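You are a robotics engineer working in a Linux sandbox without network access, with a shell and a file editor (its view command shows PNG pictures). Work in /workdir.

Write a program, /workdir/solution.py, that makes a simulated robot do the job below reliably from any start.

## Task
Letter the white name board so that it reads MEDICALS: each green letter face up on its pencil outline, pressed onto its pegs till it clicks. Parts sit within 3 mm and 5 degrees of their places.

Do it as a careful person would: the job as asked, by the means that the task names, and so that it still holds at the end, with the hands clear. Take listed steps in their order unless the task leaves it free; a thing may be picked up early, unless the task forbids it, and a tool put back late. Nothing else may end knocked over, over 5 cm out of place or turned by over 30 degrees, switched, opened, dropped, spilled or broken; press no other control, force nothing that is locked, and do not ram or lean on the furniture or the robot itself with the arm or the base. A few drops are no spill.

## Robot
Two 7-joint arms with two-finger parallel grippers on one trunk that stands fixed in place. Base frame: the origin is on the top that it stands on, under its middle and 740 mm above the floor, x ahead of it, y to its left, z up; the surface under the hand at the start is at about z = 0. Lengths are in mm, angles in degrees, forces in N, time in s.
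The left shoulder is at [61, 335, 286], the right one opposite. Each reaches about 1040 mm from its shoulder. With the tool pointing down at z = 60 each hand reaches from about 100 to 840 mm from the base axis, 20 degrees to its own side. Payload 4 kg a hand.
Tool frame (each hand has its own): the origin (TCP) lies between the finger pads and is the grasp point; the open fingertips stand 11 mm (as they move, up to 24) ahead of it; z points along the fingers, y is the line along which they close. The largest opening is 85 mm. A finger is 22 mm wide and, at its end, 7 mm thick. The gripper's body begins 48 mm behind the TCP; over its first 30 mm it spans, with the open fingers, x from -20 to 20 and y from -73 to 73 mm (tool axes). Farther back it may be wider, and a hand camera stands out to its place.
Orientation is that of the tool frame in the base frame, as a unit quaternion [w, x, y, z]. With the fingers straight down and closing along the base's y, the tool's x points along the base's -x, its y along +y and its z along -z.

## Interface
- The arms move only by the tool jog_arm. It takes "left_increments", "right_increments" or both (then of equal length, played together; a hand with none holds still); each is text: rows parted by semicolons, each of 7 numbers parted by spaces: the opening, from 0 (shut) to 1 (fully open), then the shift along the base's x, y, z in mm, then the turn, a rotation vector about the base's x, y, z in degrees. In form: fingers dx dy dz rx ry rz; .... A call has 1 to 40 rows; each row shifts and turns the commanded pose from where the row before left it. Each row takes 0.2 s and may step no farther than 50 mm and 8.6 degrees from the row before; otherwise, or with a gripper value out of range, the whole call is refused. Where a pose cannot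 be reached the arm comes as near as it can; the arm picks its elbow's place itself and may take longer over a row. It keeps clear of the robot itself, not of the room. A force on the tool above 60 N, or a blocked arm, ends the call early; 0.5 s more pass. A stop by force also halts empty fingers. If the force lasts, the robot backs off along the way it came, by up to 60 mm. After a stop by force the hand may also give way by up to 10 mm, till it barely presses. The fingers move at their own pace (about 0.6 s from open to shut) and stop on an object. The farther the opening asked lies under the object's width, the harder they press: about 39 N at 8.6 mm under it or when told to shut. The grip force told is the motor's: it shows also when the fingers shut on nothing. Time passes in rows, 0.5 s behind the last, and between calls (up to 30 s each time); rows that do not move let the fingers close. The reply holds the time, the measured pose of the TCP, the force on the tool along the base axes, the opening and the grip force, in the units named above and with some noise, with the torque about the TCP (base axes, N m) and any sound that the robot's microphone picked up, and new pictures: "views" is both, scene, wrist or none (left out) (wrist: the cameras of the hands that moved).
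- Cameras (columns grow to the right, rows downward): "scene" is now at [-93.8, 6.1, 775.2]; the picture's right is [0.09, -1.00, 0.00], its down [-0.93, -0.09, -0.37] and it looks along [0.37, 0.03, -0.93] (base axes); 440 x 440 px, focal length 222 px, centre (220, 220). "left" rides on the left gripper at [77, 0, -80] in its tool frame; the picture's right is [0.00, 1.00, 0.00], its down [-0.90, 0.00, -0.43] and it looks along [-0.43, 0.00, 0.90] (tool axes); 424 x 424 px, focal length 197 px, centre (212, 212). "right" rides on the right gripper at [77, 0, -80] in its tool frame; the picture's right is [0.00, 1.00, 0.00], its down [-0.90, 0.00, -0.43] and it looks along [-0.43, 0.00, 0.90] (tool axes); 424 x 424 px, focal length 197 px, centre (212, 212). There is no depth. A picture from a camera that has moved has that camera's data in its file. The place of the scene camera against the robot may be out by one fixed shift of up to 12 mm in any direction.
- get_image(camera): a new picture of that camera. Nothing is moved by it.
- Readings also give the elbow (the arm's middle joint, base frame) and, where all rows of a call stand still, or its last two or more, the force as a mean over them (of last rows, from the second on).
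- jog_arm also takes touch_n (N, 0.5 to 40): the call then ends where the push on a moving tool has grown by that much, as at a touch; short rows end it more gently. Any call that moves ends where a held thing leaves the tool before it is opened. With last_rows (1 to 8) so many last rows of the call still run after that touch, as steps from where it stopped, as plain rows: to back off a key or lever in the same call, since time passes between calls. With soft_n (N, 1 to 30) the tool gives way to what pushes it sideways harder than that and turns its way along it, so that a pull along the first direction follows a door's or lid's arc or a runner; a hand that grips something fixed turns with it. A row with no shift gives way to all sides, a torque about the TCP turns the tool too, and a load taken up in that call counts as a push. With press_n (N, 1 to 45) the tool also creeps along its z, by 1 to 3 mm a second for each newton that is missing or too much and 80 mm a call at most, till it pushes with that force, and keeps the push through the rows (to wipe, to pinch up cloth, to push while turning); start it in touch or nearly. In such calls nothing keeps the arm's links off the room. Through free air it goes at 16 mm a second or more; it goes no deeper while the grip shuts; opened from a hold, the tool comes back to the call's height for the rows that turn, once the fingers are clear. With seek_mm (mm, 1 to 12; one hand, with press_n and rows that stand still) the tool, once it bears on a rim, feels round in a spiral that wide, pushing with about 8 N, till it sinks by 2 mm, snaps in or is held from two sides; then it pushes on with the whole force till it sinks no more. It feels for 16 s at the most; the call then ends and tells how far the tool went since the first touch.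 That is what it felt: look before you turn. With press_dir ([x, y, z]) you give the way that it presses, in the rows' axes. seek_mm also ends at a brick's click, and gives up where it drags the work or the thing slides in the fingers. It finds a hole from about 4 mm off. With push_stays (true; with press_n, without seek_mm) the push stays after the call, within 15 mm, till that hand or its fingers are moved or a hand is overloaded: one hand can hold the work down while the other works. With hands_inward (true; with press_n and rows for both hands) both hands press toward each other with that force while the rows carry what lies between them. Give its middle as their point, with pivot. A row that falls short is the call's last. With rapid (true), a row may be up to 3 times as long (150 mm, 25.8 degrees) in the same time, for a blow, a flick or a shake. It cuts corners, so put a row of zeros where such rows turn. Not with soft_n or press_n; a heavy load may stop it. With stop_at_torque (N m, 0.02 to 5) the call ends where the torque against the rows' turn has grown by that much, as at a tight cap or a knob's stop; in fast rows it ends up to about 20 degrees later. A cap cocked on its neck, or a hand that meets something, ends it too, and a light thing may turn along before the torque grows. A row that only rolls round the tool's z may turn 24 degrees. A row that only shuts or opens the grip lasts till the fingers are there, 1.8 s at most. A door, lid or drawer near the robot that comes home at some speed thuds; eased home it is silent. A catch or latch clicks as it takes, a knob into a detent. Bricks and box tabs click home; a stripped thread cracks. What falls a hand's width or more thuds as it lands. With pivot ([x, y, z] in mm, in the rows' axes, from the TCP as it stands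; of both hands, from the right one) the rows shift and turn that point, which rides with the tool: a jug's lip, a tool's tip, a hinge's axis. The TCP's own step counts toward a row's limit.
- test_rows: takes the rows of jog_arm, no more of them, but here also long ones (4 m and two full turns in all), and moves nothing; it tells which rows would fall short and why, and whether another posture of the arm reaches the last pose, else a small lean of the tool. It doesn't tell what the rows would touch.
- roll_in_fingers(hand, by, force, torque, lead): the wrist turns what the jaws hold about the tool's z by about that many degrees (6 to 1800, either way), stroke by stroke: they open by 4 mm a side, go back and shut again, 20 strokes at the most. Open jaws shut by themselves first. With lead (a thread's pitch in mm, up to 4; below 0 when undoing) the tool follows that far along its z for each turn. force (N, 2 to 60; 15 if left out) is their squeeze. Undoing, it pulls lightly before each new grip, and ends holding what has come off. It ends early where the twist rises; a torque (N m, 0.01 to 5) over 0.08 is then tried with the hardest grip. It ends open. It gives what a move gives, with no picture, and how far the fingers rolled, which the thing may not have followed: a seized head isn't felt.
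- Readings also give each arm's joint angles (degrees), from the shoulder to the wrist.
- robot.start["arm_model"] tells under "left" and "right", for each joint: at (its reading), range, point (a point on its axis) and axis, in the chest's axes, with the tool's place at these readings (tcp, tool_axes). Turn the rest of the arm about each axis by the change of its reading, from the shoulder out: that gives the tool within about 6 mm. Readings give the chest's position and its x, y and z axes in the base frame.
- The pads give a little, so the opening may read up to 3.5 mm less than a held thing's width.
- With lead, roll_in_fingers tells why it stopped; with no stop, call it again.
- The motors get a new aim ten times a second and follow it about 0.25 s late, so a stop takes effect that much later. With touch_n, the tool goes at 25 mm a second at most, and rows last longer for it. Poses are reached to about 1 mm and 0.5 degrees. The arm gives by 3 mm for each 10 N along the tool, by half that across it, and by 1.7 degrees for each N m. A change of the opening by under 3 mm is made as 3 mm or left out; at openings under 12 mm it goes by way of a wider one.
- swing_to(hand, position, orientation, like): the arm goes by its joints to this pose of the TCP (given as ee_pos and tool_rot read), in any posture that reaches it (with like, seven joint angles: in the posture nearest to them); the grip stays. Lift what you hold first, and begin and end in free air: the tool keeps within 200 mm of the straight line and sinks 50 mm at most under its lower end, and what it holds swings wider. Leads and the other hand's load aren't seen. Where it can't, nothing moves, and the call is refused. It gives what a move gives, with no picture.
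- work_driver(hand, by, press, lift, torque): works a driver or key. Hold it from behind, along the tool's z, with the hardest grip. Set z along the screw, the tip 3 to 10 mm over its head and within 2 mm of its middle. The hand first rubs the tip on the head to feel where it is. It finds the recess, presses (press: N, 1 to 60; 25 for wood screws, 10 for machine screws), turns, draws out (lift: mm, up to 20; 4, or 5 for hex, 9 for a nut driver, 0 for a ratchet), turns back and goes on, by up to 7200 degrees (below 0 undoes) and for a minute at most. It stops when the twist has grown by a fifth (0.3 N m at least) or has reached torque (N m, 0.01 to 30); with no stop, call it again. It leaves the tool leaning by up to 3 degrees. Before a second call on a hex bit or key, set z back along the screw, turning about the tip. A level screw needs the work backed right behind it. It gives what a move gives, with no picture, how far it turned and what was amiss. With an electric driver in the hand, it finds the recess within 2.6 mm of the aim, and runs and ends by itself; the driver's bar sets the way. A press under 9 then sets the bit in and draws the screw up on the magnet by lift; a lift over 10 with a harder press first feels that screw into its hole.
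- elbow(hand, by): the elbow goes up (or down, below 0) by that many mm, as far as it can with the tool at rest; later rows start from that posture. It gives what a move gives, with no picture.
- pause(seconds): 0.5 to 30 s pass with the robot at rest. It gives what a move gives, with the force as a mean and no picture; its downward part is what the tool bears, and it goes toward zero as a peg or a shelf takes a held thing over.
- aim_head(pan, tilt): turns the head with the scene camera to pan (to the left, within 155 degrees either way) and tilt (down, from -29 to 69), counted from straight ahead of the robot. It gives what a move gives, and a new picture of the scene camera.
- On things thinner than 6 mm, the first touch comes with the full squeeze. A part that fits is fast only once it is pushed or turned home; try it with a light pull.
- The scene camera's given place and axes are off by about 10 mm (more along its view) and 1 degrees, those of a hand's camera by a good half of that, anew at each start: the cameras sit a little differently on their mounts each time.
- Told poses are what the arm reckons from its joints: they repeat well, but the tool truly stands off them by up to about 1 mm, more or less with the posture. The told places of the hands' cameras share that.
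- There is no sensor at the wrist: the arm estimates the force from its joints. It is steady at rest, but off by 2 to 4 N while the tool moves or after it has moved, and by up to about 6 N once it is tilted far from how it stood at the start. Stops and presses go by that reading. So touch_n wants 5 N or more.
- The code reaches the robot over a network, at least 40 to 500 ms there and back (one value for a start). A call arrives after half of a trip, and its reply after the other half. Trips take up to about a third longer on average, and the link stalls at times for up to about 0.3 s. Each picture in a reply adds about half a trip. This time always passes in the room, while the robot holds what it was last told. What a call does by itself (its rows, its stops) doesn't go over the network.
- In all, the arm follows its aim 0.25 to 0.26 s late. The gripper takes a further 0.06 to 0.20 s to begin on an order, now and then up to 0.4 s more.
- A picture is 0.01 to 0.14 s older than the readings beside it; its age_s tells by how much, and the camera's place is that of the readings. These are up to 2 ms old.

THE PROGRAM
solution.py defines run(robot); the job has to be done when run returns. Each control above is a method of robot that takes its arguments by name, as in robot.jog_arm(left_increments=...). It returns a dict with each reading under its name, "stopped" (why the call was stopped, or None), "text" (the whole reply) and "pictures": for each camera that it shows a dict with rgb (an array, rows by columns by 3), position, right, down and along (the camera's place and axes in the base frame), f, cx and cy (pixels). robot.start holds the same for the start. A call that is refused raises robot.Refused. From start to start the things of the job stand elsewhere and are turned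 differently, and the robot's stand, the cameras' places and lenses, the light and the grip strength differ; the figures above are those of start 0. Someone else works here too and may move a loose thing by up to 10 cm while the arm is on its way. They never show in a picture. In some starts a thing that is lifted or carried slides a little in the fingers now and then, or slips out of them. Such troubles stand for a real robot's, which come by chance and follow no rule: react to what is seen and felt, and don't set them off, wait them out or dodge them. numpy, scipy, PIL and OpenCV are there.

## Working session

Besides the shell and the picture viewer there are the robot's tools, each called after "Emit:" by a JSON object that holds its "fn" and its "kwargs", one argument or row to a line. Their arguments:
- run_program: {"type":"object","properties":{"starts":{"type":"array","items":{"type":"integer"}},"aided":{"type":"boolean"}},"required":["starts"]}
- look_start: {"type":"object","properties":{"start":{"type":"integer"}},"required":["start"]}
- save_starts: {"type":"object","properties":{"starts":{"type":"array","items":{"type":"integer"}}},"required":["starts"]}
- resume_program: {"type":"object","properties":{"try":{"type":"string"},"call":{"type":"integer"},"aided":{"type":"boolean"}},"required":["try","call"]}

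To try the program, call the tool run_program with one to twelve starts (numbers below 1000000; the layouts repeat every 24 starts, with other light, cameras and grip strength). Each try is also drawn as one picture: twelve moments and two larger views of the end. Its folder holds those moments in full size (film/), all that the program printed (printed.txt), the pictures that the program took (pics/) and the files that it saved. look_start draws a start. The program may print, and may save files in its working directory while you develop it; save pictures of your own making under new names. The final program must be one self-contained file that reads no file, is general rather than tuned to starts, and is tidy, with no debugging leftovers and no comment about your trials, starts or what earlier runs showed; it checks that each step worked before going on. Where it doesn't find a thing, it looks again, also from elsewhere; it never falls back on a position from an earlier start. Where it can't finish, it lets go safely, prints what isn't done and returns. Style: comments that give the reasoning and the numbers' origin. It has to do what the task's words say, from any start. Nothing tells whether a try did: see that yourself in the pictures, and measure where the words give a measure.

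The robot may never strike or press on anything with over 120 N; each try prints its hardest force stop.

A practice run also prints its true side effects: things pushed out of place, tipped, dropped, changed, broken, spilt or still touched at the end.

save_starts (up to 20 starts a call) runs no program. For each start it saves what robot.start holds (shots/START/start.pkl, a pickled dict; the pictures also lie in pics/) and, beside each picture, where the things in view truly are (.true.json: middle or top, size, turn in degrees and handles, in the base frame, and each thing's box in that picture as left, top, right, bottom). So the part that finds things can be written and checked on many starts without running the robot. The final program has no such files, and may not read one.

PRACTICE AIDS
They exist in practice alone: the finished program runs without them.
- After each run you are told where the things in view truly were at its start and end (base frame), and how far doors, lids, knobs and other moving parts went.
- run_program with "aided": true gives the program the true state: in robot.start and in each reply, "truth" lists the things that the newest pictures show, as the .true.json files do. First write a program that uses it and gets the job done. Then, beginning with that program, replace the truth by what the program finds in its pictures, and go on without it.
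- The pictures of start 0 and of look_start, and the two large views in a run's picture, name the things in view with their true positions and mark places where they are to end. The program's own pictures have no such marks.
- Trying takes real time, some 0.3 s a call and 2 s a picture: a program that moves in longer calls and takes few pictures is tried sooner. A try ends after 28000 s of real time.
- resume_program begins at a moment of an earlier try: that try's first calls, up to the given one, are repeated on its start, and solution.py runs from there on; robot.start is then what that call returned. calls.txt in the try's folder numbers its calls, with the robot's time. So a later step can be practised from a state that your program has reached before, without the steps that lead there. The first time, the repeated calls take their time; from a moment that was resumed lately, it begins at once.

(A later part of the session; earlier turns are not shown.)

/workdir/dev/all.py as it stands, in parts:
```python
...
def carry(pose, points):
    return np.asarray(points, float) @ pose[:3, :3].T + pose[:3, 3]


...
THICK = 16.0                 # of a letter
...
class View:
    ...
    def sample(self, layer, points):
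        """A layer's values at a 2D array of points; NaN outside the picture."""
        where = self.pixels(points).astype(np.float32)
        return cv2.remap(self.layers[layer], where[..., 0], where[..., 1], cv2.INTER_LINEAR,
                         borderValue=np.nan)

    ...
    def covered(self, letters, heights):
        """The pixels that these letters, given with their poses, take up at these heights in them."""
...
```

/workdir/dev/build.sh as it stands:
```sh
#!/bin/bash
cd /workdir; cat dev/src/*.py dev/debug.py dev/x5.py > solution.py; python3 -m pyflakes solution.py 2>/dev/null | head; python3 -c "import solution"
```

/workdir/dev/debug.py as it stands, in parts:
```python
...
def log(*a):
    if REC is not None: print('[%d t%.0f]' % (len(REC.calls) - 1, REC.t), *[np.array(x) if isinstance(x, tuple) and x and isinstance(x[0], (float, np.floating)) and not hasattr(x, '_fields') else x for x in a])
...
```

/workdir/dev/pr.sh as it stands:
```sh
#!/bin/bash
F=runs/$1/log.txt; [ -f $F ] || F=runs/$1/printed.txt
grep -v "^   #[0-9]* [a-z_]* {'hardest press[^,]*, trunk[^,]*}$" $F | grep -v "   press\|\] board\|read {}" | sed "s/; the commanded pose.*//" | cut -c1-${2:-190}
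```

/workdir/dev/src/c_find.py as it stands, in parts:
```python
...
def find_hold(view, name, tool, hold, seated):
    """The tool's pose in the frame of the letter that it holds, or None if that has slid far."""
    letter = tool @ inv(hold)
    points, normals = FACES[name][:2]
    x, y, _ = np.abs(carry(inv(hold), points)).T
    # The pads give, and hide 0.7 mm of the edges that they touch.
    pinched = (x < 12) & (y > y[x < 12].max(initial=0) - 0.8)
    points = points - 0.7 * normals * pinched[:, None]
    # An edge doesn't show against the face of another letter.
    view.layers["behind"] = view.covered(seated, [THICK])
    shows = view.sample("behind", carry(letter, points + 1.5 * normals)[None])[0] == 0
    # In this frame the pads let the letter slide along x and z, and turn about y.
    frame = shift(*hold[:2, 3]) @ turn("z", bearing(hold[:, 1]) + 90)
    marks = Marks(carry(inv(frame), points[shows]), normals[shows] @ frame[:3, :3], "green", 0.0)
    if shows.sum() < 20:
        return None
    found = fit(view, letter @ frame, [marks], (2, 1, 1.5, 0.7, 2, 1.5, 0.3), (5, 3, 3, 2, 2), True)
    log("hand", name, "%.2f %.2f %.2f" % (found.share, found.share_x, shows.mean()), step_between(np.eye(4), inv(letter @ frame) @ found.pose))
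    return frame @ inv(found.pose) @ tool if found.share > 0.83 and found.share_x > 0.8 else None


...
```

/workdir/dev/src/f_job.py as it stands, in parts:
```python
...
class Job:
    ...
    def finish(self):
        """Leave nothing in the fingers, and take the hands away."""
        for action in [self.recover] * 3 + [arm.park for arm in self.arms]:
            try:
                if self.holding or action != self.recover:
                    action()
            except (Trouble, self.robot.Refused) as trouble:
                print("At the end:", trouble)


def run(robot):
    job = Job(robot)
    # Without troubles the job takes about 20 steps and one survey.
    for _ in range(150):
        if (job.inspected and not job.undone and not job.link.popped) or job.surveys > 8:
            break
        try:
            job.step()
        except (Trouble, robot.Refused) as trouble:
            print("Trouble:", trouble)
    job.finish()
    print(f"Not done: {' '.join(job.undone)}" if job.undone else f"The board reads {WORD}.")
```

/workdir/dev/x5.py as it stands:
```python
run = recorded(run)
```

```bash
cd /workdir && (OMP_NUM_THREADS=1 python3 dev/t24.py > /tmp/a.txt &) ; sleep 3; python3 - <<'E'
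p='dev/src/c_find.py'; s=open(p).read()
old='''    # An edge doesn't show against the face of another letter.
    view.layers["behind"] = view.covered(seated, [THICK])
    shows = view.sample("behind", carry(letter, points + 1.5 * normals)[None])[0] == 0
'''
new='''    # An edge shows against the letter's own side, but not against the face of another letter.
    own = view.covered({name: letter}, np.linspace(0, THICK, 9))
    view.layers["behind"] = view.covered(seated, [THICK]) * (1 - own)
    shows = view.sample("behind", carry(letter, points + 2 * normals)[None])[0] == 0
'''
assert old in s; open(p,'w').write(s.replace(old,new))
E
OMP_NUM_THREADS=1 python3 dev/t24.py > /tmp/b.txt; sleep 5; cat /tmp/a.txt; echo; cat /tmp/b.txt
```

```text
012_start26 153 L 0.92 0.85 [ 0.52 -0.13  0.51  0.01  0.85  0.57]
   WRONG 012_start26 227 I [11.36  0.   -1.94  0.   -6.65  0.  ] [ 0.97  0.09  1.76  0.13 -6.41  0.08] 0.97 0.99
   WRONG 012_start28 85 I [ 8.28  0.   -0.87  0.   -9.21  0.  ] [ 2.2  -1.15  0.15 -2.99 -8.41  0.05] 1.00 0.99
   WRONG 012_start28 85 I [ 8.74  0.    0.4   0.   -8.86  0.  ] [ 2.13 -1.13  0.09 -2.88 -8.11  0.05] 1.00 0.99
   WRONG 012_start28 99 I [14.21  0.   -0.57  0.   -9.53  0.  ] [ 1.51 -8.47 -7.96 -3.17  0.27 -0.31] 0.85 0.87
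   WRONG 012_start32 79 I [4.21 0.   0.29 0.   0.2  0.  ] [ 3.84  0.37 -7.86  0.03 -0.45 -0.03] 0.97 0.99
012_start32 114 D 0.18 0.11 [0. 0. 0. 0. 0. 0.]
012_start32 117 D 0.39 0.40 [0. 0. 0. 0. 0. 0.]
013_start42 189 I 0.76 0.61 [0. 0. 0. 0. 0. 0.]
   WRONG 013_start42 192 I [-8.8   0.   -1.04  0.    4.83  0.  ] [13.55  0.3  -0.22 -0.04 -8.1   0.13] 0.84 0.93
   WRONG 013_start42 192 I [12.09  0.    2.44  0.   -4.69  0.  ] [-14.69  -0.25   4.09  -0.24  15.77  -0.17] 0.91 0.94
013_start42 231 L 0.70 0.44 [0. 0. 0. 0. 0. 0.]
013_start52 237 L 0.80 0.69 [0. 0. 0. 0. 0. 0.]
   WRONG 013_start51 307 I [-0.63  0.   -1.54  0.    8.08  0.  ] [-0.32 -0.35 -3.38 -4.21  5.24  0.09] 0.95 0.93
   WRONG 013_start51 323 I [-8.31  0.    2.87  0.    7.99  0.  ] [ 0.19  0.23  2.23 -6.81 -0.53 -0.12] 1.00 0.99
   WRONG 013_start51 323 I [-7.5   0.    0.63  0.   -1.17  0.  ] [-1.63 11.75 -0.97  0.62 -0.07  0.16] 0.86 0.93
   WRONG 013_start39 178 I [-7.82  0.    1.7   0.   -5.99  0.  ] [ 1.19 -2.24 -1.99 -5.54 -2.77 -0.06] 0.97 0.99
   WRONG 013_start39 202 I [-13.14   0.    -1.66   0.    -1.01   0.  ] [  4.5  -15.32   1.27  -8.37  -0.01  -0.08] 0.84 0.93
   WRONG 013_start39 204 I [-7.67  0.   -0.19  0.   -2.92  0.  ] [  0.82 -10.75  -3.18  -3.37   0.07  -0.03] 0.84 0.90
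   WRONG 013_start39 204 I [-11.95   0.    -0.5    0.     1.88   0.  ] [  2.74 -15.98   1.7   -9.37  -0.     0.07] 0.85 0.91
   WRONG 013_start38 190 I [ 1.42  0.    1.57  0.   -8.3   0.  ] [ 2.18  0.36  0.17  0.05 -7.99 -0.02] 1.00 0.99
   WRONG 013_start36 30 I [ 1.12  0.    1.07  0.   -7.5   0.  ] [ 0.77 -1.18  1.63 -6.53 -3.8  -0.02] 0.99 0.99
   WRONG 013_start36 46 I [-8.4   0.    3.24  0.   10.78  0.  ] [ 0.21  0.58  2.78 10.11  0.56  0.05] 0.95 0.96
share [0.81 0.89 0.95] share_x [0.75 0.93 0.97]
small: accepted 0.9906976744186047 err [[0.15 0.96 1.46]
 [0.21 1.61 5.36]]
big: accepted 0.2930232558139535 err [[ 0.15  1.08 15.65]
 [ 0.3   2.08  9.94]]

   WRONG 012_start26 227 I [11.36  0.   -1.94  0.   -6.65  0.  ] [ 0.97  0.09  1.76  0.13 -6.41  0.08] 0.97 0.99
   WRONG 012_start28 85 I [ 8.28  0.   -0.87  0.   -9.21  0.  ] [ 2.2  -1.15  0.15 -2.99 -8.41  0.05] 1.00 0.99
   WRONG 012_start28 85 I [ 8.74  0.    0.4   0.   -8.86  0.  ] [ 2.13 -1.13  0.09 -2.88 -8.11  0.05] 1.00 0.99
   WRONG 012_start32 79 I [4.21 0.   0.29 0.   0.2  0.  ] [ 3.84  0.37 -7.86  0.03 -0.45 -0.03] 0.97 0.99
012_start32 114 D 0.25 0.14 [0. 0. 0. 0. 0. 0.]
012_start32 117 D 0.39 0.40 [0. 0. 0. 0. 0. 0.]
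013_start42 189 I 0.82 0.75 [0. 0. 0. 0. 0. 0.]
   WRONG 013_start42 192 I [-8.8   0.   -1.04  0.    4.83  0.  ] [13.55  0.3  -0.22 -0.04 -8.1   0.13] 0.84 0.93
   WRONG 013_start42 192 I [12.09  0.    2.44  0.   -4.69  0.  ] [-14.69  -0.25   4.09  -0.24  15.77  -0.17] 0.91 0.94
013_start42 231 L 0.70 0.44 [0. 0. 0. 0. 0. 0.]
013_start52 237 L 0.80 0.69 [0. 0. 0. 0. 0. 0.]
013_start51 193 S 0.85 0.84 [-0.51 -1.4   0.34 -0.34  0.05 -0.34]
   WRONG 013_start51 307 I [-0.63  0.   -1.54  0.    8.08  0.  ] [-0.32 -0.35 -3.38 -4.21  5.24  0.09] 0.95 0.93
   WRONG 013_start51 321 I [-8.09  0.    2.34  0.    9.38  0.  ] [ 2.6  -8.08 -5.87 -8.77 -0.69 -0.12] 0.93 0.97
   WRONG 013_start51 323 I [-8.31  0.    2.87  0.    7.99  0.  ] [ 0.19  0.27  2.23 -6.71 -0.52 -0.12] 1.00 0.99
   WRONG 013_start51 323 I [-7.5   0.    0.63  0.   -1.17  0.  ] [-1.62 11.73 -0.99  0.62 -0.06  0.18] 0.84 0.90
   WRONG 013_start39 178 I [-7.82  0.    1.7   0.   -5.99  0.  ] [ 1.19 -2.24 -1.99 -5.54 -2.77 -0.06] 0.97 0.99
   WRONG 013_start39 202 I [-13.14   0.    -1.66   0.    -1.01   0.  ] [  4.5  -15.32   1.27  -8.37  -0.01  -0.08] 0.84 0.93
   WRONG 013_start39 204 I [-7.67  0.   -0.19  0.   -2.92  0.  ] [  0.82 -10.75  -3.18  -3.37   0.07  -0.03] 0.84 0.90
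   WRONG 013_start39 204 I [-11.95   0.    -0.5    0.     1.88   0.  ] [  2.74 -15.98   1.7   -9.37  -0.     0.07] 0.85 0.91
   WRONG 013_start38 190 I [ 1.42  0.    1.57  0.   -8.3   0.  ] [ 2.18  0.36  0.17  0.05 -7.99 -0.02] 1.00 0.99
   WRONG 013_start36 30 I [ 1.12  0.    1.07  0.   -7.5   0.  ] [ 0.77 -1.18  1.63 -6.53 -3.8  -0.02] 0.99 0.99
   WRONG 013_start36 46 I [-8.4   0.    3.24  0.   10.78  0.  ] [ 0.21  0.58  2.78 10.11  0.56  0.05] 0.95 0.96
share [0.83 0.9  0.95] share_x [0.78 0.93 0.97]
small: accepted 0.9953488372093023 err [[0.15 0.93 1.45]
 [0.21 1.53 5.36]]
big: accepted 0.29534883720930233 err [[ 0.15  0.82 15.63]
 [ 0.25  1.44  9.93]]
```

```bash
cd /workdir && python3 - <<'E'
p='dev/src/f_job.py'; s=open(p).read()
def rep(old,new):
    global s
    assert s.count(old)==1,old
    s=s.replace(old,new)
rep("except (Trouble, self.robot.Refused) as trouble:","except (Trouble, ValueError, self.robot.Refused) as trouble:")
rep('''        except (Trouble, robot.Refused) as trouble:
''','''        except (Trouble, ValueError, robot.Refused) as trouble:
            log("EXC", traceback.format_exc() if isinstance(trouble, ValueError) else "")
''')
open(p,'w').write(s)
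E
dev/build.sh
```

```text
(no output)
```

Emit:
{"fn": "run_program", "kwargs": {
  "starts": [48,49,56,57,59,64,65,67,68,69,70,71],
  "aided": true
}}

```text
start 48: the program ran to its end; ended at 492 s after 247 calls; force stops 0; side effects: none; picture: runs/018_start48/film.png
truly, at the start (base frame, mm): name board middle [206.0, -38.0, 13.0], turned -83.0 degrees; letter m middle [402.0, -133.0, 8.0], turned 145.0 degrees; letter e middle [546.0, -142.0, 8.0], turned -65.0 degrees; letter d middle [331.0, 397.0, 8.0], turned 163.0 degrees; letter i middle [349.0, -5.0, 7.0], turned 163.0 degrees; letter c middle [356.0, -275.0, 8.0], turned 60.0 degrees; letter a middle [453.0, -249.0, 8.0], turned -30.0 degrees; letter l middle [425.0, 125.0, 8.0], turned 94.0 degrees; letter s middle [509.0, 89.0, 8.0], turned -1.0 degrees; cross screwdriver middle [348.0, -405.0, 15.0], turned -180.0 degrees; spring clamp middle [670.0, 181.0, 12.0], turned -110.0 degrees; steel parts dish middle [640.0, -20.0, 21.0], turned 90.0 degrees; insulating tape middle [660.0, -190.0, 10.0], turned 90.0 degrees; duct tape middle [640.0, 380.0, 24.0], turned 90.0 degrees
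truly, at the end (base frame, mm): name board middle [207.0, -38.0, 13.0], turned -83.0 degrees; letter m middle [167.0, 128.0, 26.0], turned -83.0 degrees; letter e middle [174.0, 70.0, 26.0], turned -83.0 degrees; letter d middle [180.0, 17.0, 26.0], turned -83.0 degrees; letter i middle [185.0, -24.0, 26.0], turned -84.0 degrees; letter c middle [189.0, -64.0, 26.0], turned -83.0 degrees; letter a middle [196.0, -117.0, 26.0], turned -84.0 degrees; letter l middle [201.0, -168.0, 26.0], turned -83.0 degrees; letter s middle [207.0, -214.0, 26.0], turned -83.0 degrees
Trouble: the fingers didn't close on the D
The board reads MEDICALS.

start 49: the program ran to its end; ended at 443 s after 228 calls; force stops 0; side effects: none; picture: runs/018_start49/film.png
truly, at the start (base frame, mm): name board middle [269.0, 60.0, 13.0], turned 83.0 degrees; letter m middle [503.0, 211.0, 8.0], turned 151.0 degrees; letter e middle [421.0, 13.0, 8.0], turned -88.0 degrees; letter d middle [552.0, 322.0, 8.0], turned -45.0 degrees; letter i middle [449.0, -178.0, 7.0], turned -23.0 degrees; letter c middle [519.0, -190.0, 8.0], turned 9.0 degrees; letter a middle [499.0, 104.0, 8.0], turned 130.0 degrees; letter l middle [335.0, 377.0, 8.0], turned 116.0 degrees; letter s middle [442.0, 385.0, 8.0], turned -108.0 degrees; spring clamp middle [670.0, 281.0, 12.0], turned -110.0 degrees; cross screwdriver middle [348.0, -305.0, 15.0], turned -180.0 degrees; insulating tape middle [660.0, -90.0, 10.0], turned 90.0 degrees; steel parts dish middle [640.0, 80.0, 21.0], turned 90.0 degrees; duct tape middle [640.0, 480.0, 24.0], turned 90.0 degrees; name slat middle [468.0, -440.0, 6.0], turned -90.0 degrees; hours slat middle [406.0, -450.0, 6.0], turned -90.0 degrees
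truly, at the end (base frame, mm): name board middle [269.0, 60.0, 13.0], turned 83.0 degrees; letter m middle [268.0, -110.0, 26.0], turned 83.0 degrees; letter e middle [275.0, -53.0, 26.0], turned 83.0 degrees; letter d middle [282.0, 0.0, 26.0], turned 83.0 degrees; letter i middle [287.0, 41.0, 26.0], turned -97.0 degrees; letter c middle [292.0, 81.0, 26.0], turned 83.0 degrees; letter a middle [299.0, 134.0, 26.0], turned 83.0 degrees; letter l middle [306.0, 185.0, 26.0], turned 83.0 degrees; letter s middle [312.0, 231.0, 26.0], turned 83.0 degrees
The board reads MEDICALS.

start 56: the program ran to its end; ended at 551 s after 250 calls; force stops 0; side effects: none; picture: runs/018_start56/film.png
truly, at the start (base frame, mm): name board middle [536.0, 535.0, 13.0], turned -150.0 degrees; letter m middle [930.0, 702.0, 8.0], turned -177.0 degrees; letter e middle [707.0, 165.0, 8.0], turned -64.0 degrees; letter d middle [735.0, 286.0, 8.0], turned -180.0 degrees; letter i middle [597.0, 234.0, 7.0], turned 59.0 degrees; letter c middle [589.0, 126.0, 8.0], turned 57.0 degrees; letter a middle [680.0, 379.0, 8.0], turned -108.0 degrees; letter l middle [808.0, 570.0, 8.0], turned 127.0 degrees; letter s middle [770.0, 443.0, 8.0], turned -171.0 degrees; name slat middle [373.0, -6.0, 6.0], turned -135.0 degrees; hours slat middle [322.0, 31.0, 6.0], turned -135.0 degrees; leaflet middle [425.0, -185.0, 133.0], turned -135.0 degrees; cross screwdriver middle [384.0, 175.0, 15.0], turned 135.0 degrees; door sign board middle [214.0, 83.0, 12.0], turned -135.0 degrees; shutter middle [202.0, -89.0, 11.0], turned -135.0 degrees; end bar middle [243.0, -137.0, 8.0], turned -45.0 degrees
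truly, at the end (base frame, mm): name board middle [538.0, 535.0, 13.0], turned -150.0 degrees; letter m middle [674.0, 637.0, 26.0], turned -150.0 degrees; letter e middle [624.0, 608.0, 26.0], turned -150.0 degrees; letter d middle [578.0, 582.0, 26.0], turned -150.0 degrees; letter i middle [542.0, 561.0, 26.0], turned -150.0 degrees; letter c middle [507.0, 541.0, 26.0], turned -150.0 degrees; letter a middle [461.0, 514.0, 26.0], turned -150.0 degrees; letter l middle [416.0, 488.0, 26.0], turned -151.0 degrees; letter s middle [376.0, 465.0, 26.0], turned -150.0 degrees; leaflet middle [425.0, -185.0, 133.0], turned -135.0 degrees
Trouble: the fingers didn't close on the I
The board reads MEDICALS.

start 57: the program ran to its end; ended at 1501 s after 754 calls; force stops 0; side effects: none; picture: runs/018_start57/film.png
truly, at the start (base frame, mm): name board middle [201.0, 4.0, 13.0], turned -77.0 degrees; letter m middle [453.0, 391.0, 8.0], turned 153.0 degrees; letter e middle [500.0, 42.0, 8.0], turned 2.0 degrees; letter d middle [372.0, 66.0, 8.0], turned -144.0 degrees; letter i middle [527.0, 141.0, 7.0], turned -27.0 degrees; letter c middle [419.0, -237.0, 8.0], turned 173.0 degrees; letter a middle [444.0, -77.0, 8.0], turned -104.0 degrees; letter l middle [383.0, 285.0, 8.0], turned 59.0 degrees; letter s middle [400.0, 178.0, 8.0], turned 19.0 degrees; steel parts dish middle [640.0, -20.0, 21.0], turned 90.0 degrees; insulating tape middle [660.0, -190.0, 10.0], turned 90.0 degrees; duct tape middle [640.0, 380.0, 24.0], turned 90.0 degrees; cross screwdriver middle [348.0, -405.0, 15.0], turned -180.0 degrees; spring clamp middle [670.0, 181.0, 12.0], turned -110.0 degrees
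truly, at the end (base frame, mm): name board middle [202.0, 4.0, 13.0], turned -77.0 degrees; letter m middle [144.0, 164.0, 26.0], turned -77.0 degrees; letter e middle [157.0, 108.0, 26.0], turned -77.0 degrees; letter d middle [169.0, 56.0, 26.0], turned -77.0 degrees; letter i middle [524.0, -76.0, 8.0], turned 180.0 degrees; letter c middle [187.0, -23.0, 26.0], turned -77.0 degrees; letter a middle [199.0, -75.0, 26.0], turned -77.0 degrees; letter l middle [211.0, -126.0, 26.0], turned -77.0 degrees; letter s middle [221.0, -171.0, 26.0], turned -77.0 degrees
uble: the right hand didn't get where it was sent
Trouble: the right hand didn't get where it was sent
Trouble: the right hand didn't get where it was sent
Trouble: the right hand didn't get where it was sent
Trouble: the right hand didn't get where it was sent
Trouble: the right hand didn't get where it was sent
Trouble: the right hand didn't get where it was sent
Trouble: the right hand didn't get where it was sent
Trouble: the right hand didn't get where it was sent
Trouble: the right hand didn't get where it was sent
Trouble: the right hand didn't get where it was sent
Trouble: the right hand didn't get where it was sent
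Trouble: the right hand didn't get where it was sent
Trouble: the right hand didn't get where it was sent
Trouble: the right hand didn't get where it was sent
Trouble: the right hand didn't get where it was sent
Trouble: the right hand didn't get where it was sent
Trouble: the right hand didn't get where it was sent
Trouble: the right hand didn't get where it was sent
Trouble: the right hand didn't get where it was sent
Trouble: the right hand didn't get where it was sent
Trouble: the right hand didn't get where it was sent
Trouble: the right hand didn't get where it was sent
Trouble: the right hand didn't get where it was sent
Trouble: the right hand didn't get where it was sent
Trouble: the right hand didn't get where it was sent
Trouble: the right hand didn't get where it was sent
Trouble: the right hand didn't get where it was sent
Trouble: the right hand didn't get where it was sent
Trouble: the right hand didn't get where it was sent
Trouble: the right hand didn't get where it was sent
Trouble: the right hand didn't get where it was sent
Trouble: the right hand didn't get where it was sent
Trouble: the right hand didn't get where it was sent
Trouble: the right hand didn't get where it was sent
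Trouble: the right hand didn't get where it was sent
Trouble: the right hand didn't get where it was sent
Trouble: the right hand didn't get where it was sent
Trouble: the right hand didn't get where it was sent
Trouble: the right hand didn't get where it was sent
Trouble: the right hand didn't get where it was sent
Trouble: the right hand didn't get where it was sent
Trouble: the right hand didn't get where it was sent
Trouble: the right hand didn't get where it was sent
Trouble: the right hand didn't get where it was sent
Trouble: the right hand didn't get where it was sent
Trouble: the right hand didn't get where it was sent
Not done: I

start 59: the program ran to its end; ended at 486 s after 220 calls; force stops 0; side effects: none; picture: runs/018_start59/film.png
truly, at the start (base frame, mm): name board middle [263.0, 112.0, 13.0], turned -91.0 degrees; letter m middle [409.0, 177.0, 8.0], turned -25.0 degrees; letter e middle [348.0, -172.0, 8.0], turned 116.0 degrees; letter d middle [496.0, 338.0, 8.0], turned -90.0 degrees; letter i middle [494.0, -102.0, 7.0], turned 178.0 degrees; letter c middle [600.0, -151.0, 8.0], turned -109.0 degrees; letter a middle [427.0, 87.0, 8.0], turned -69.0 degrees; letter l middle [423.0, 392.0, 8.0], turned 88.0 degrees; letter s middle [427.0, -44.0, 8.0], turned -57.0 degrees; cross screwdriver middle [348.0, -255.0, 15.0], turned -180.0 degrees; steel parts dish middle [640.0, 130.0, 21.0], turned 90.0 degrees; name slat middle [468.0, -390.0, 6.0], turned -90.0 degrees; hours slat middle [406.0, -400.0, 6.0], turned -90.0 degrees; insulating tape middle [660.0, -40.0, 10.0], turned 90.0 degrees; spring clamp middle [670.0, 331.0, 12.0], turned -110.0 degrees
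truly, at the end (base frame, mm): name board middle [263.0, 113.0, 13.0], turned -91.0 degrees; letter m middle [245.0, 283.0, 26.0], turned -91.0 degrees; letter e middle [244.0, 225.0, 26.0], turned -91.0 degrees; letter d middle [244.0, 172.0, 26.0], turned -91.0 degrees; letter i middle [243.0, 130.0, 26.0], turned -90.0 degrees; letter c middle [243.0, 90.0, 26.0], turned -91.0 degrees; letter a middle [242.0, 37.0, 26.0], turned -91.0 degrees; letter l middle [242.0, -15.0, 26.0], turned -91.0 degrees; letter s middle [241.0, -62.0, 26.0], turned -91.0 degrees
Trouble: the right hand lost its letter
The board reads MEDICALS.

start 64: the program ran to its end; ended at 432 s after 206 calls; force stops 0; side effects: none; picture: runs/018_start64/film.png
truly, at the start (base frame, mm): name board middle [274.0, 110.0, 13.0], turned -93.0 degrees; letter m middle [417.0, 158.0, 8.0], turned -108.0 degrees; letter e middle [456.0, -30.0, 8.0], turned 65.0 degrees; letter d middle [506.0, 244.0, 8.0], turned 73.0 degrees; letter i middle [410.0, 65.0, 7.0], turned -170.0 degrees; letter c middle [373.0, -184.0, 8.0], turned 151.0 degrees; letter a middle [491.0, -123.0, 8.0], turned -155.0 degrees; letter l middle [474.0, 463.0, 8.0], turned 160.0 degrees; letter s middle [427.0, 286.0, 8.0], turned -152.0 degrees; spring clamp middle [670.0, 331.0, 12.0], turned -110.0 degrees; duct tape middle [640.0, 530.0, 24.0], turned 90.0 degrees; cross screwdriver middle [348.0, -255.0, 15.0], turned -180.0 degrees; steel parts dish middle [640.0, 130.0, 21.0], turned 90.0 degrees; insulating tape middle [660.0, -40.0, 10.0], turned 90.0 degrees
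truly, at the end (base frame, mm): name board middle [274.0, 109.0, 13.0], turned -93.0 degrees; letter m middle [263.0, 279.0, 26.0], turned -93.0 degrees; letter e middle [260.0, 221.0, 26.0], turned -93.0 degrees; letter d middle [257.0, 168.0, 26.0], turned -93.0 degrees; letter i middle [255.0, 127.0, 26.0], turned 86.0 degrees; letter c middle [252.0, 87.0, 26.0], turned -93.0 degrees; letter a middle [249.0, 34.0, 26.0], turned -93.0 degrees; letter l middle [246.0, -18.0, 26.0], turned -93.0 degrees; letter s middle [244.0, -64.0, 26.0], turned 87.0 degrees
The board reads MEDICALS.

start 65: the program ran to its end; ended at 487 s after 219 calls; force stops 0; side effects: none; picture: runs/018_start65/film.png
truly, at the start (base frame, mm): name board middle [177.0, -14.0, 13.0], turned -81.0 degrees; letter m middle [512.0, 180.0, 8.0], turned -165.0 degrees; letter e middle [408.0, -227.0, 8.0], turned -61.0 degrees; letter d middle [514.0, -50.0, 8.0], turned -100.0 degrees; letter i middle [425.0, -28.0, 7.0], turned 45.0 degrees; letter c middle [340.0, -7.0, 8.0], turned 93.0 degrees; letter a middle [357.0, 96.0, 8.0], turned 102.0 degrees; letter l middle [330.0, 285.0, 8.0], turned -53.0 degrees; letter s middle [475.0, 358.0, 8.0], turned 109.0 degrees; duct tape middle [640.0, 380.0, 24.0], turned 90.0 degrees; spring clamp middle [670.0, 181.0, 12.0], turned -110.0 degrees; insulating tape middle [660.0, -190.0, 10.0], turned 90.0 degrees; steel parts dish middle [640.0, -20.0, 21.0], turned 90.0 degrees; cross screwdriver middle [348.0, -405.0, 15.0], turned -180.0 degrees
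truly, at the end (base frame, mm): name board middle [177.0, -15.0, 13.0], turned -81.0 degrees; letter m middle [130.0, 149.0, 26.0], turned -81.0 degrees; letter e middle [139.0, 92.0, 26.0], turned -81.0 degrees; letter d middle [148.0, 39.0, 26.0], turned -81.0 degrees; letter i middle [154.0, -2.0, 26.0], turned 99.0 degrees; letter c middle [161.0, -41.0, 26.0], turned -81.0 degrees; letter a middle [169.0, -94.0, 26.0], turned -81.0 degrees; letter l middle [177.0, -145.0, 26.0], turned -81.0 degrees; letter s middle [185.0, -191.0, 26.0], turned 99.0 degrees
The board reads MEDICALS.

start 67: the program ran to its end; ended at 577 s after 286 calls; force stops 0; side effects: none; picture: runs/018_start67/film.png
truly, at the start (base frame, mm): name board middle [179.0, 25.0, 13.0], turned -90.0 degrees; letter m middle [322.0, 78.0, 8.0], turned -85.0 degrees; letter e middle [343.0, -145.0, 8.0], turned 11.0 degrees; letter d middle [259.0, 345.0, 8.0], turned 31.0 degrees; letter i middle [407.0, 27.0, 7.0], turned -32.0 degrees; letter c middle [336.0, -242.0, 8.0], turned -109.0 degrees; letter a middle [368.0, -51.0, 8.0], turned -84.0 degrees; letter l middle [333.0, 278.0, 8.0], turned 176.0 degrees; letter s middle [430.0, 163.0, 8.0], turned -161.0 degrees; spring clamp middle [570.0, 231.0, 12.0], turned -110.0 degrees; insulating tape middle [560.0, -140.0, 10.0], turned 90.0 degrees; duct tape middle [540.0, 430.0, 24.0], turned 90.0 degrees; steel parts dish middle [540.0, 30.0, 21.0], turned 90.0 degrees; cross screwdriver middle [248.0, -355.0, 15.0], turned -180.0 degrees; name slat middle [368.0, -490.0, 6.0], turned -90.0 degrees; leaflet middle [532.0, -580.0, 133.0], turned -90.0 degrees
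truly, at the end (base frame, mm): name board middle [179.0, 25.0, 13.0], turned -90.0 degrees; letter m middle [158.0, 194.0, 26.0], turned -90.0 degrees; letter e middle [159.0, 136.0, 26.0], turned -90.0 degrees; letter d middle [159.0, 83.0, 26.0], turned -89.0 degrees; letter i middle [159.0, 42.0, 26.0], turned -90.0 degrees; letter c middle [159.0, 2.0, 26.0], turned -90.0 degrees; letter a middle [159.0, -52.0, 26.0], turned -90.0 degrees; letter l middle [159.0, -104.0, 26.0], turned -90.0 degrees; letter s middle [159.0, -150.0, 26.0], turned 90.0 degrees
Trouble: the L can't be made out in the fingers
Trouble: the L can't be made out in the fingers
Trouble: the right hand lost its letter
Trouble: the L can't be made out in the fingers
The board reads MEDICALS.

start 68: the program ran to its end; ended at 451 s after 228 calls; force stops 0; side effects: none; picture: runs/018_start68/film.png
truly, at the start (base frame, mm): name board middle [211.0, -53.0, 13.0], turned 88.0 degrees; letter m middle [407.0, -202.0, 8.0], turned 39.0 degrees; letter e middle [367.0, -25.0, 8.0], turned 92.0 degrees; letter d middle [360.0, 180.0, 8.0], turned 170.0 degrees; letter i middle [200.0, -360.0, 7.0], turned 116.0 degrees; letter c middle [338.0, -288.0, 8.0], turned 116.0 degrees; letter a middle [336.0, -104.0, 8.0], turned -77.0 degrees; letter l middle [464.0, 64.0, 8.0], turned -164.0 degrees; letter s middle [326.0, 319.0, 8.0], turned 145.0 degrees; spring clamp middle [570.0, 131.0, 12.0], turned -110.0 degrees; steel parts dish middle [540.0, -70.0, 21.0], turned 90.0 degrees; insulating tape middle [560.0, -240.0, 10.0], turned 90.0 degrees; duct tape middle [540.0, 330.0, 24.0], turned 90.0 degrees; leaflet middle [532.0, -680.0, 133.0], turned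 -90.0 degrees; cross screwdriver middle [248.0, -455.0, 15.0], turned -180.0 degrees; name slat middle [368.0, -590.0, 6.0], turned -90.0 degrees
truly, at the end (base frame, mm): name board middle [220.0, -52.0, 13.0], turned 88.0 degrees; letter m middle [235.0, -222.0, 26.0], turned 88.0 degrees; letter e middle [237.0, -164.0, 26.0], turned 88.0 degrees; letter d middle [239.0, -111.0, 26.0], turned 88.0 degrees; letter i middle [240.0, -70.0, 26.0], turned 88.0 degrees; letter c middle [241.0, -29.0, 26.0], turned 88.0 degrees; letter a middle [243.0, 24.0, 26.0], turned 88.0 degrees; letter l middle [245.0, 76.0, 26.0], turned 88.0 degrees; letter s middle [246.0, 122.0, 26.0], turned 88.0 degrees
The board reads MEDICALS.

start 69: the program ran to its end; ended at 418 s after 213 calls; force stops 0; side effects: none; picture: runs/018_start69/film.png
truly, at the start (base frame, mm): name board middle [237.0, 93.0, 13.0], turned -80.0 degrees; letter m middle [455.0, 107.0, 8.0], turned -62.0 degrees; letter e middle [447.0, -155.0, 8.0], turned -170.0 degrees; letter d middle [483.0, 291.0, 8.0], turned 27.0 degrees; letter i middle [497.0, 17.0, 7.0], turned -146.0 degrees; letter c middle [558.0, -170.0, 8.0], turned 77.0 degrees; letter a middle [397.0, -20.0, 8.0], turned 129.0 degrees; letter l middle [337.0, 439.0, 8.0], turned -99.0 degrees; letter s middle [435.0, 200.0, 8.0], turned 138.0 degrees; cross screwdriver middle [348.0, -305.0, 15.0], turned -180.0 degrees; insulating tape middle [660.0, -90.0, 10.0], turned 90.0 degrees; spring clamp middle [670.0, 281.0, 12.0], turned -110.0 degrees; name slat middle [468.0, -440.0, 6.0], turned -90.0 degrees; hours slat middle [406.0, -450.0, 6.0], turned -90.0 degrees; duct tape middle [640.0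, 480.0, 24.0], turned 90.0 degrees; steel parts dish middle [640.0, 80.0, 21.0], turned 90.0 degrees
truly, at the end (base frame, mm): name board middle [237.0, 94.0, 13.0], turned -80.0 degrees; letter m middle [190.0, 258.0, 26.0], turned -80.0 degrees; letter e middle [199.0, 200.0, 26.0], turned -80.0 degrees; letter d middle [208.0, 148.0, 26.0], turned -80.0 degrees; letter i middle [215.0, 107.0, 26.0], turned 99.0 degrees; letter c middle [221.0, 68.0, 26.0], turned -80.0 degrees; letter a middle [230.0, 15.0, 26.0], turned -80.0 degrees; letter l middle [239.0, -36.0, 26.0], turned -80.0 degrees; letter s middle [246.0, -82.0, 26.0], turned 100.0 degrees
The board reads MEDICALS.

start 70: the program ran to its end; ended at 487 s after 232 calls; force stops 0; side effects: none; picture: runs/018_start70/film.png
truly, at the start (base frame, mm): name board middle [255.0, -87.0, 13.0], turned 102.0 degrees; letter m middle [514.0, 48.0, 8.0], turned -159.0 degrees; letter e middle [597.0, -274.0, 8.0], turned -162.0 degrees; letter d middle [381.0, 351.0, 8.0], turned -58.0 degrees; letter i middle [474.0, -85.0, 7.0], turned -159.0 degrees; letter c middle [448.0, -326.0, 8.0], turned 104.0 degrees; letter a middle [487.0, -206.0, 8.0], turned 88.0 degrees; letter l middle [297.0, 242.0, 8.0], turned 15.0 degrees; letter s middle [493.0, 190.0, 8.0], turned -113.0 degrees; steel parts dish middle [640.0, -20.0, 21.0], turned 90.0 degrees; spring clamp middle [670.0, 181.0, 12.0], turned -110.0 degrees; cross screwdriver middle [348.0, -405.0, 15.0], turned -180.0 degrees; insulating tape middle [660.0, -190.0, 10.0], turned 90.0 degrees; duct tape middle [640.0, 380.0, 24.0], turned 90.0 degrees; name slat middle [468.0, -540.0, 6.0], turned -90.0 degrees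; hours slat middle [406.0, -550.0, 6.0], turned -90.0 degrees
truly, at the end (base frame, mm): name board middle [255.0, -87.0, 13.0], turned 102.0 degrees; letter m middle [311.0, -248.0, 26.0], turned 102.0 degrees; letter e middle [299.0, -192.0, 26.0], turned 102.0 degrees; letter d middle [287.0, -140.0, 26.0], turned 102.0 degrees; letter i middle [278.0, -99.0, 26.0], turned 102.0 degrees; letter c middle [270.0, -60.0, 26.0], turned 102.0 degrees; letter a middle [259.0, -8.0, 26.0], turned 102.0 degrees; letter l middle [247.0, 43.0, 26.0], turned 102.0 degrees; letter s middle [238.0, 88.0, 26.0], turned 102.0 degrees
Trouble: the C can't be made out in the fingers
The board reads MEDICALS.

start 71: the program ran to its end; ended at 433 s after 214 calls; force stops 0; side effects: none; picture: runs/018_start71/film.png
truly, at the start (base frame, mm): name board middle [297.0, 134.0, 13.0], turned -88.0 degrees; letter m middle [439.0, 88.0, 8.0], turned -84.0 degrees; letter e middle [456.0, -178.0, 8.0], turned 17.0 degrees; letter d middle [518.0, 258.0, 8.0], turned 153.0 degrees; letter i middle [284.0, -136.0, 7.0], turned 104.0 degrees; letter c middle [494.0, 169.0, 8.0], turned 91.0 degrees; letter a middle [461.0, -79.0, 8.0], turned 172.0 degrees; letter l middle [428.0, 273.0, 8.0], turned -67.0 degrees; letter s middle [450.0, 3.0, 8.0], turned -166.0 degrees; cross screwdriver middle [348.0, -255.0, 15.0], turned -180.0 degrees; name slat middle [468.0, -390.0, 6.0], turned -90.0 degrees; hours slat middle [406.0, -400.0, 6.0], turned -90.0 degrees; leaflet middle [632.0, -480.0, 133.0], turned -90.0 degrees; steel parts dish middle [640.0, 130.0, 21.0], turned 90.0 degrees; door sign board middle [293.0, -440.0, 12.0], turned -90.0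 degrees; insulating tape middle [660.0, -40.0, 10.0], turned 90.0 degrees
truly, at the end (base frame, mm): name board middle [297.0, 133.0, 13.0], turned -88.0 degrees; letter m middle [271.0, 301.0, 26.0], turned -88.0 degrees; letter e middle [273.0, 244.0, 26.0], turned -88.0 degrees; letter d middle [275.0, 191.0, 26.0], turned -88.0 degrees; letter i middle [276.0, 149.0, 26.0], turned 92.0 degrees; letter c middle [278.0, 109.0, 26.0], turned -88.0 degrees; letter a middle [280.0, 56.0, 26.0], turned -88.0 degrees; letter l middle [281.0, 4.0, 26.0], turned -88.0 degrees; letter s middle [283.0, -42.0, 26.0], turned 92.0 degrees
The board reads MEDICALS.
```

```bash
cd /workdir; dev/pr.sh 018_start57 230 | grep -n "" | sed -n 1,175p
```

```text
1:   POSTURE [14.6 -1.9 14.2 79.7  0.5 90.4 -0.4] [-0.   -1.6   0.   79.46 -0.   90.14  0.  ]
2:[5 t18] leads [[268.0, -610.0], [431.0, -235.0], [670.0, -184.0], [452.0, -72.0], [511.0, 47.0], [384.0, 74.0], [537.0, 147.0], [412.0, 187.0], [395.0, 287.0], [467.0, 402.0]]
3:[7 t23] BOARD [-1.98 -2.6   8.07  0.24  0.26  1.44]
4:[9 t28] BOARD [ 1.7   3.23  8.42 -0.28  0.36 -0.06]
5:[11 t36] BOARD [-5.56 -4.41  8.96  0.42 -0.25  0.07]
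6:[11 t36] calibrated right [-3.99 -5.02  6.86 -0.12  0.28  0.49] [201.23   4.21  18.     0.     0.   -76.92] 0.2095113069909315
7:[11 t36] section -0.07
8:[11 t36] side holes -0.03 0.8 398
9:[11 t36] read {'A': ([444.5, -76.1, 0.0], 0), 'I': ([510.8, 40.9, 6.2], 90), 'D': ([372.1, 66.4, 0.0], 0)}
10:[13 t42] read {'C': ([419.1, -236.7, 0.0], 0), 'A': ([443.9, -76.1, 0.0], 0)}
11:[13 t42] PLAN C right 0.0 Grip(x=2.5, y=0, heading=180, width=54, pressing=0) True tilt 0
12:[16 t46] read {'C': ([419.0, -236.9, 0.0], 0)}
13:[16 t46] hover C [-0.11 -0.25  0.    0.    0.    0.13]
14:[18 t52] grip C 53.5 54
15:[21 t58] hand C 0.95 0.96 1.00 [ 0.55  0.39  0.44 -0.11 -0.06 -0.52]
16:[21 t58] miss C [  0.38  -0.17 -43.94   0.12  -0.16   0.78]
17:[23 t61] hand C 0.96 0.96 1.00 [-0.48 -0.33 -0.22  0.04  0.24  0.15]
18:[23 t61] miss C [-0.3  -0.03  0.09  0.33 -0.05 -0.33]
19:[25 t66] touch C [ 0.2   0.13  1.21 -0.1   0.16 -0.08] -0.3
20:   #29 jog_arm {'heard': 'snap'}
21:[33 t77] lies C 0.99 [-0.07  0.07 -0.   -0.01 -0.   -0.04]
22:[33 t77] PLAN A right 0.21 Grip(x=-9, y=0, heading=180, width=54, pressing=0) True tilt 0
23:[36 t81] read {'A': ([443.6, -76.1, 0.0], 0)}
24:[36 t81] hover A [-0.26  0.08  0.    0.    0.   -0.01]
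25:[38 t88] grip A 54.0 54
26:[41 t92] hand A 0.98 0.97 1.00 [ 0.05 -0.3   0.29 -0.33 -0.18 -0.02]
27:[41 t92] miss A [  0.28   0.36 -44.14  -0.29   0.42   0.08]
28:[43 t95] hand A 0.99 0.99 1.00 [ 0.01  0.47  0.16 -0.07 -0.09  0.11]
29:[43 t95] miss A [ 0.28 -0.03 -0.44 -0.2   0.03 -0.03]
30:[45 t100] touch A [ 0.02  0.33  1.94  0.2  -0.03  0.03] 0.4
31:   #49 jog_arm {'heard': 'snap'}
32:[53 t110] lies A 0.99 [-0.06 -0.06 -0.04 -0.01 -0.   -0.23]
33:[53 t110] PLAN D right 0.22 Grip(x=-7, y=0, heading=180, width=54, pressing=0) True tilt 0
34:[56 t116] read {'E': ([500.1, 42.7, 0.0], 0), 'D': ([371.7, 66.2, 0.0], 0), 'S': ([399.7, 178.9, 0.0], 0)}
35:[56 t116] hover D [-0.37 -0.21  0.    0.    0.    0.58]
36:[58 t122] grip D 54.0 54
37:[61 t128] hand D 0.96 0.99 0.93 [ 0.01  0.01  0.25 -0.44 -0.51 -0.26]
38:[61 t128] miss D [  0.57   0.67 -44.66  -0.57   0.1    0.29]
39:[63 t131] hand D 0.91 0.99 1.00 [-0.03  0.09 -0.28  0.15  0.29 -0.07]
40:[63 t131] miss D [-0.17 -0.44  0.44 -0.06  0.1   0.13]
41:[65 t135] touch D [-0.03  0.74  1.56  0.06 -0.1  -0.13] 1.5
42:   #69 jog_arm {'heard': 'snap'}
43:[73 t146] lies D 1.0 [ 0.09 -0.31 -0.06 -0.01  0.   -0.09]
44:[73 t146] PLAN I right 0.47 Grip(x=0, y=0, heading=0, width=54, pressing=inf) False tilt 60
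45:[76 t152] read {'E': ([499.9, 42.2, 0.0], 0)}
46:[79 t159] read {'E': ([500.2, 42.8, 0.0], 0)}
47:[82 t166] BOARD [ 2.78  9.78 -8.31  0.6   0.01  0.07]
48:[84 t170] BOARD [-12.79  -4.14  -7.31   0.32   0.54  -0.14]
49:[86 t176] BOARD [19.47 -4.62 -8.27  0.23 -0.58  0.12]
50:[86 t176] calibrated left [  5.12  -0.57 -11.19   0.58   0.31   0.01] [200.82   4.14  18.     0.     0.   -76.69] 0.2834203328226334
51:[86 t176] PLAN S left 0.73 Grip(x=0, y=0, heading=0, width=54, pressing=0) True tilt 0
52:[89 t185] section -3.49
53:[89 t185] side holes 0.18 0.33 199
54:[89 t185] read {'I': ([534.2, 138.4, 6.2], 90), 'S': ([399.2, 177.8, 0.0], 0)}
55:[89 t185] hover S [-0.51 -1.08  0.    0.    0.    0.15]
56:[91 t191] grip S 53.2 54
57:[94 t196] hand S 0.94 0.94 1.00 [-0.09 -0.27 -0.23  0.24  0.14  0.12]
58:[94 t196] miss S [ -0.31   0.18 -43.68   0.07   0.23  -0.24]
59:[96 t200] hand S 0.93 0.95 1.00 [ 0.22 -0.08  0.06 -0.25 -0.11 -0.02]
60:[96 t200] miss S [-0.64 -0.07  0.19  0.19 -0.16 -0.01]
61:[98 t205] touch S [ 0.24  0.07  1.11 -0.19  0.16  0.01] 1.8
62:   #104 jog_arm {'heard': 'snap'}
63:[108 t219] lies S 0.99 [-0.06  0.02 -0.1  -0.    0.01  0.05]
64:[108 t219] PLAN I right 1.18 Grip(x=0, y=0, heading=0, width=54, pressing=inf) False tilt 60
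65:[112 t231] section -1.71
66:[112 t231] side holes -0.21 0.92 169
67:[112 t231] read {'E': ([500.4, 42.1, 0.0], 0), 'I': ([534.8, 136.7, 6.2], 90)}
68:[112 t231] hover I [ 0.63 -1.69  0.    0.    0.    0.  ]
69:[114 t237] grip I 54.0 54
70:[115 t239] spot [525. -75.   0.] 0.0
71:[115 t239] via right 84.95 0.59 0.3 [  0. -24.   0.   0.   0.  24.   0.]
72:[116 t243] via right 0.42 0.06 0.3 [ 0. -6.  0.  0.  0.  6.  0.]
73:[119 t249] hand I 0.99 0.97 1.00 [-0.91  1.06  1.62  0.09 -0.32  0.06]
74:[122 t256] down [-0.12 -0.07  1.52  0.1  -0.07 -0.2 ]
75:[124 t260] PLAN I right 0.01 Grip(x=0, y=0, heading=0, width=54, pressing=0) True tilt 0
76:[124 t260] via right 32.25 0.21 0.3 [  0. -24.   0.  20.   0.   4.   0.]
77:[128 t269] section 1.9
78:[128 t269] top holes 0.84
79:[128 t269] read {'I': ([524.0, -75.6, 16.0], 180)}
80:[128 t269] hover I [ -1.04  -0.56  16.     0.   180.    -0.  ]
81:[132 t277] read {'L': ([381.5, 285.0, 0.0], 0), 'M': ([451.8, 391.0, 0.0], 0)}
82:[132 t277] PLAN L left 0.38 Grip(x=-9, y=0, heading=0, width=54, pressing=0) True tilt 0
83:[135 t284] read {'L': ([381.6, 284.7, 0.0], 0)}
84:[135 t284] hover L [ 0.15 -0.29  0.    0.    0.    0.  ]
85:[137 t290] grip L 54.0 54
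86:[140 t297] hand L 0.96 0.97 0.89 [ 1.   -0.21  0.17  0.12 -0.61  0.18]
87:[140 t297] miss L [ -0.05   0.98 -44.34   0.73   0.12  -0.53]
88:[142 t301] hand L 0.96 0.98 0.91 [-0.2  -0.19  0.2  -0.28  0.86  0.29]
89:[142 t301] miss L [-0.17  0.06 -0.91 -0.6  -0.52 -0.26]
90:[144 t307] touch L [-0.03 -0.16  1.61  0.17 -0.02 -0.23] 1.9
91:   #149 jog_arm {'heard': 'snap'}
92:[153 t319] lies L 1.0 [ 0.19  0.58 -1.29 -0.    0.02 -0.13]
93:[153 t319] PLAN M left 4.52 Grip(x=0, y=0, heading=90, width=52, pressing=0) False tilt 0
94:[156 t328] read {'M': ([453.2, 391.1, 0.0], 0)}
95:[156 t328] hover M [ 1.4   0.06  0.    0.    0.   -0.24]
96:[158 t334] grip M 52.1 52
97:[159 t336] spot [400.  25.   0.] -100.0
98:[161 t345] hand M 0.87 0.96 1.00 [-0.66 -0.37 -5.31 -0.27  1.49  0.23]
99:[164 t352] down [ 0.25 -0.24 -0.04 -0.15 -0.09 -0.22]
100:[166 t356] PLAN M right 1.29 Grip(x=0, y=0, heading=90, width=52, pressing=0) True tilt 0
101:[170 t365] read {'M': ([401.0, 25.1, 0.0], 0), 'E': ([500.2, 42.4, 0.0], 0)}
102:[170 t365] hover M [ 1.02  0.11  0.    0.    0.   -0.31]
103:[172 t371] grip M 52.1 52
104:[175 t376] hand M 0.93 0.96 1.00 [ 0.31  0.06 -0.   -0.36 -0.13 -0.04]
105:[175 t376] miss M [  1.97   0.06 -44.81  -0.23   0.    -0.14]
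106:[177 t378] hand M 0.94 0.97 1.00 [-0.21  0.26  0.83  0.02 -0.03 -0.  ]
107:[177 t378] miss M [ 0.5  -0.35 -0.09 -0.04 -0.06 -0.15]
108:[179 t383] touch M [0.1  0.15 1.89 0.04 0.06 0.15] 0.6
109:   #185 jog_arm {'heard': 'snap'}
110:[189 t397] lies M 0.96 [-0.06 -0.05  0.1   0.   -0.04 -0.03]
111:[189 t397] PLAN E right 1.16 Grip(x=-2, y=0, heading=180, width=54, pressing=0) True tilt 0
112:[192 t411] section 1.32
113:[192 t411] top holes 0.68
114:[192 t411] read {'E': ([499.8, 42.3, 0.0], 0)}
115:[192 t411] hover E [-0.44 -0.08  0.    0.    0.   -0.13]
116:[194 t417] grip E 54.0 54
117:[197 t426] hand E 0.95 0.95 0.82 [ 0.72  0.05 -0.55  0.01 -0.38  0.35]
118:[197 t426] miss E [  0.18  -0.55 -43.08  -0.42   0.1   -0.57]
119:[199 t429] hand E 0.95 0.98 0.90 [ 0.21  0.25  0.58  0.07 -0.32 -0.11]
120:[199 t429] miss E [-0.4   0.49 -0.58 -0.51 -0.24  0.14]
121:[201 t434] touch E [ 0.3   0.11  1.38  0.12  0.11 -0.06] 0.2
122:   #206 jog_arm {'heard': 'snap'}
123:[210 t446] lies E 0.93 [ 0.04 -0.46 -1.06  0.02 -0.02 -0.11]
124:[210 t446] PLAN I right 12.3 Grip(x=0, y=0, heading=0, width=54, pressing=0) False tilt 28
125:[213 t452] section 2.08
126:[213 t452] top holes 0.81
127:[213 t452] read {'I': ([523.7, -75.9, 16.0], 180)}
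128:[213 t452] hover I [-0.26 -0.35  0.    0.    0.    0.  ]
129:[214 t456] EXC 
130:Trouble: the right hand didn't get where it was sent
131:[218 t463] section 0.64
132:[218 t463] top holes 0.69
133:[218 t463] read {'I': ([524.1, -76.1, 16.0], 180)}
134:[218 t463] PLAN I right 16.0 Grip(x=0, y=0, heading=0, width=54, pressing=0) False tilt 28
135:[221 t468] section 2.49
136:[221 t468] top holes 0.81
137:[221 t468] read {'I': ([523.7, -76.2, 16.0], 180)}
138:[221 t468] hover I [-0.34 -0.1   0.    0.    0.    0.  ]
139:[222 t472] EXC 
140:Trouble: the right hand didn't get where it was sent
141:[226 t478] section 0.74
142:[226 t478] top holes 0.68
143:[226 t478] read {'I': ([523.8, -75.6, 16.0], 180)}
144:[226 t478] PLAN I right 19.7 Grip(x=0, y=0, heading=0, width=54, pressing=0) False tilt 28
145:[229 t483] section 2.25
146:[229 t483] top holes 0.81
147:[229 t483] read {'I': ([524.2, -76.4, 16.0], 180)}
148:[229 t483] hover I [ 0.37 -0.77  0.    0.    0.    0.  ]
149:[230 t488] EXC 
150:Trouble: the right hand didn't get where it was sent
151:[234 t494] section 0.64
152:[234 t494] top holes 0.68
153:[234 t494] read {'I': ([524.0, -75.7, 16.0], 180)}
154:[234 t494] PLAN I right 23.4 Grip(x=0, y=0, heading=0, width=54, pressing=0) False tilt 28
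155:[237 t498] section 1.95
156:[237 t498] top holes 0.84
157:[237 t498] read {'I': ([523.3, -75.6, 16.0], 180)}
158:[237 t498] hover I [-0.65  0.06  0.    0.    0.    0.  ]
159:[238 t503] EXC 
160:Trouble: the right hand didn't get where it was sent
161:[242 t509] section 0.65
162:[242 t509] top holes 0.65
163:[242 t509] read {'I': ([523.9, -75.2, 16.0], 180)}
164:[242 t509] PLAN I right 27.1 Grip(x=0, y=0, heading=0, width=54, pressing=0) False tilt 28
165:[245 t514] section 2.04
166:[245 t514] top holes 0.83
167:[245 t514] read {'I': ([523.8, -75.8, 16.0], 180)}
168:[245 t514] hover I [-0.07 -0.59  0.    0.    0.    0.  ]
169:[246 t518] EXC 
170:Trouble: the right hand didn't get where it was sent
171:[250 t525] section 0.74
172:[250 t525] top holes 0.66
173:[250 t525] read {'I': ([523.9, -75.7, 16.0], 180)}
174:[250 t525] PLAN I right 30.8 Grip(x=0, y=0, heading=0, width=54, pressing=0) False tilt 28
175:[253 t530] section 2.43
```

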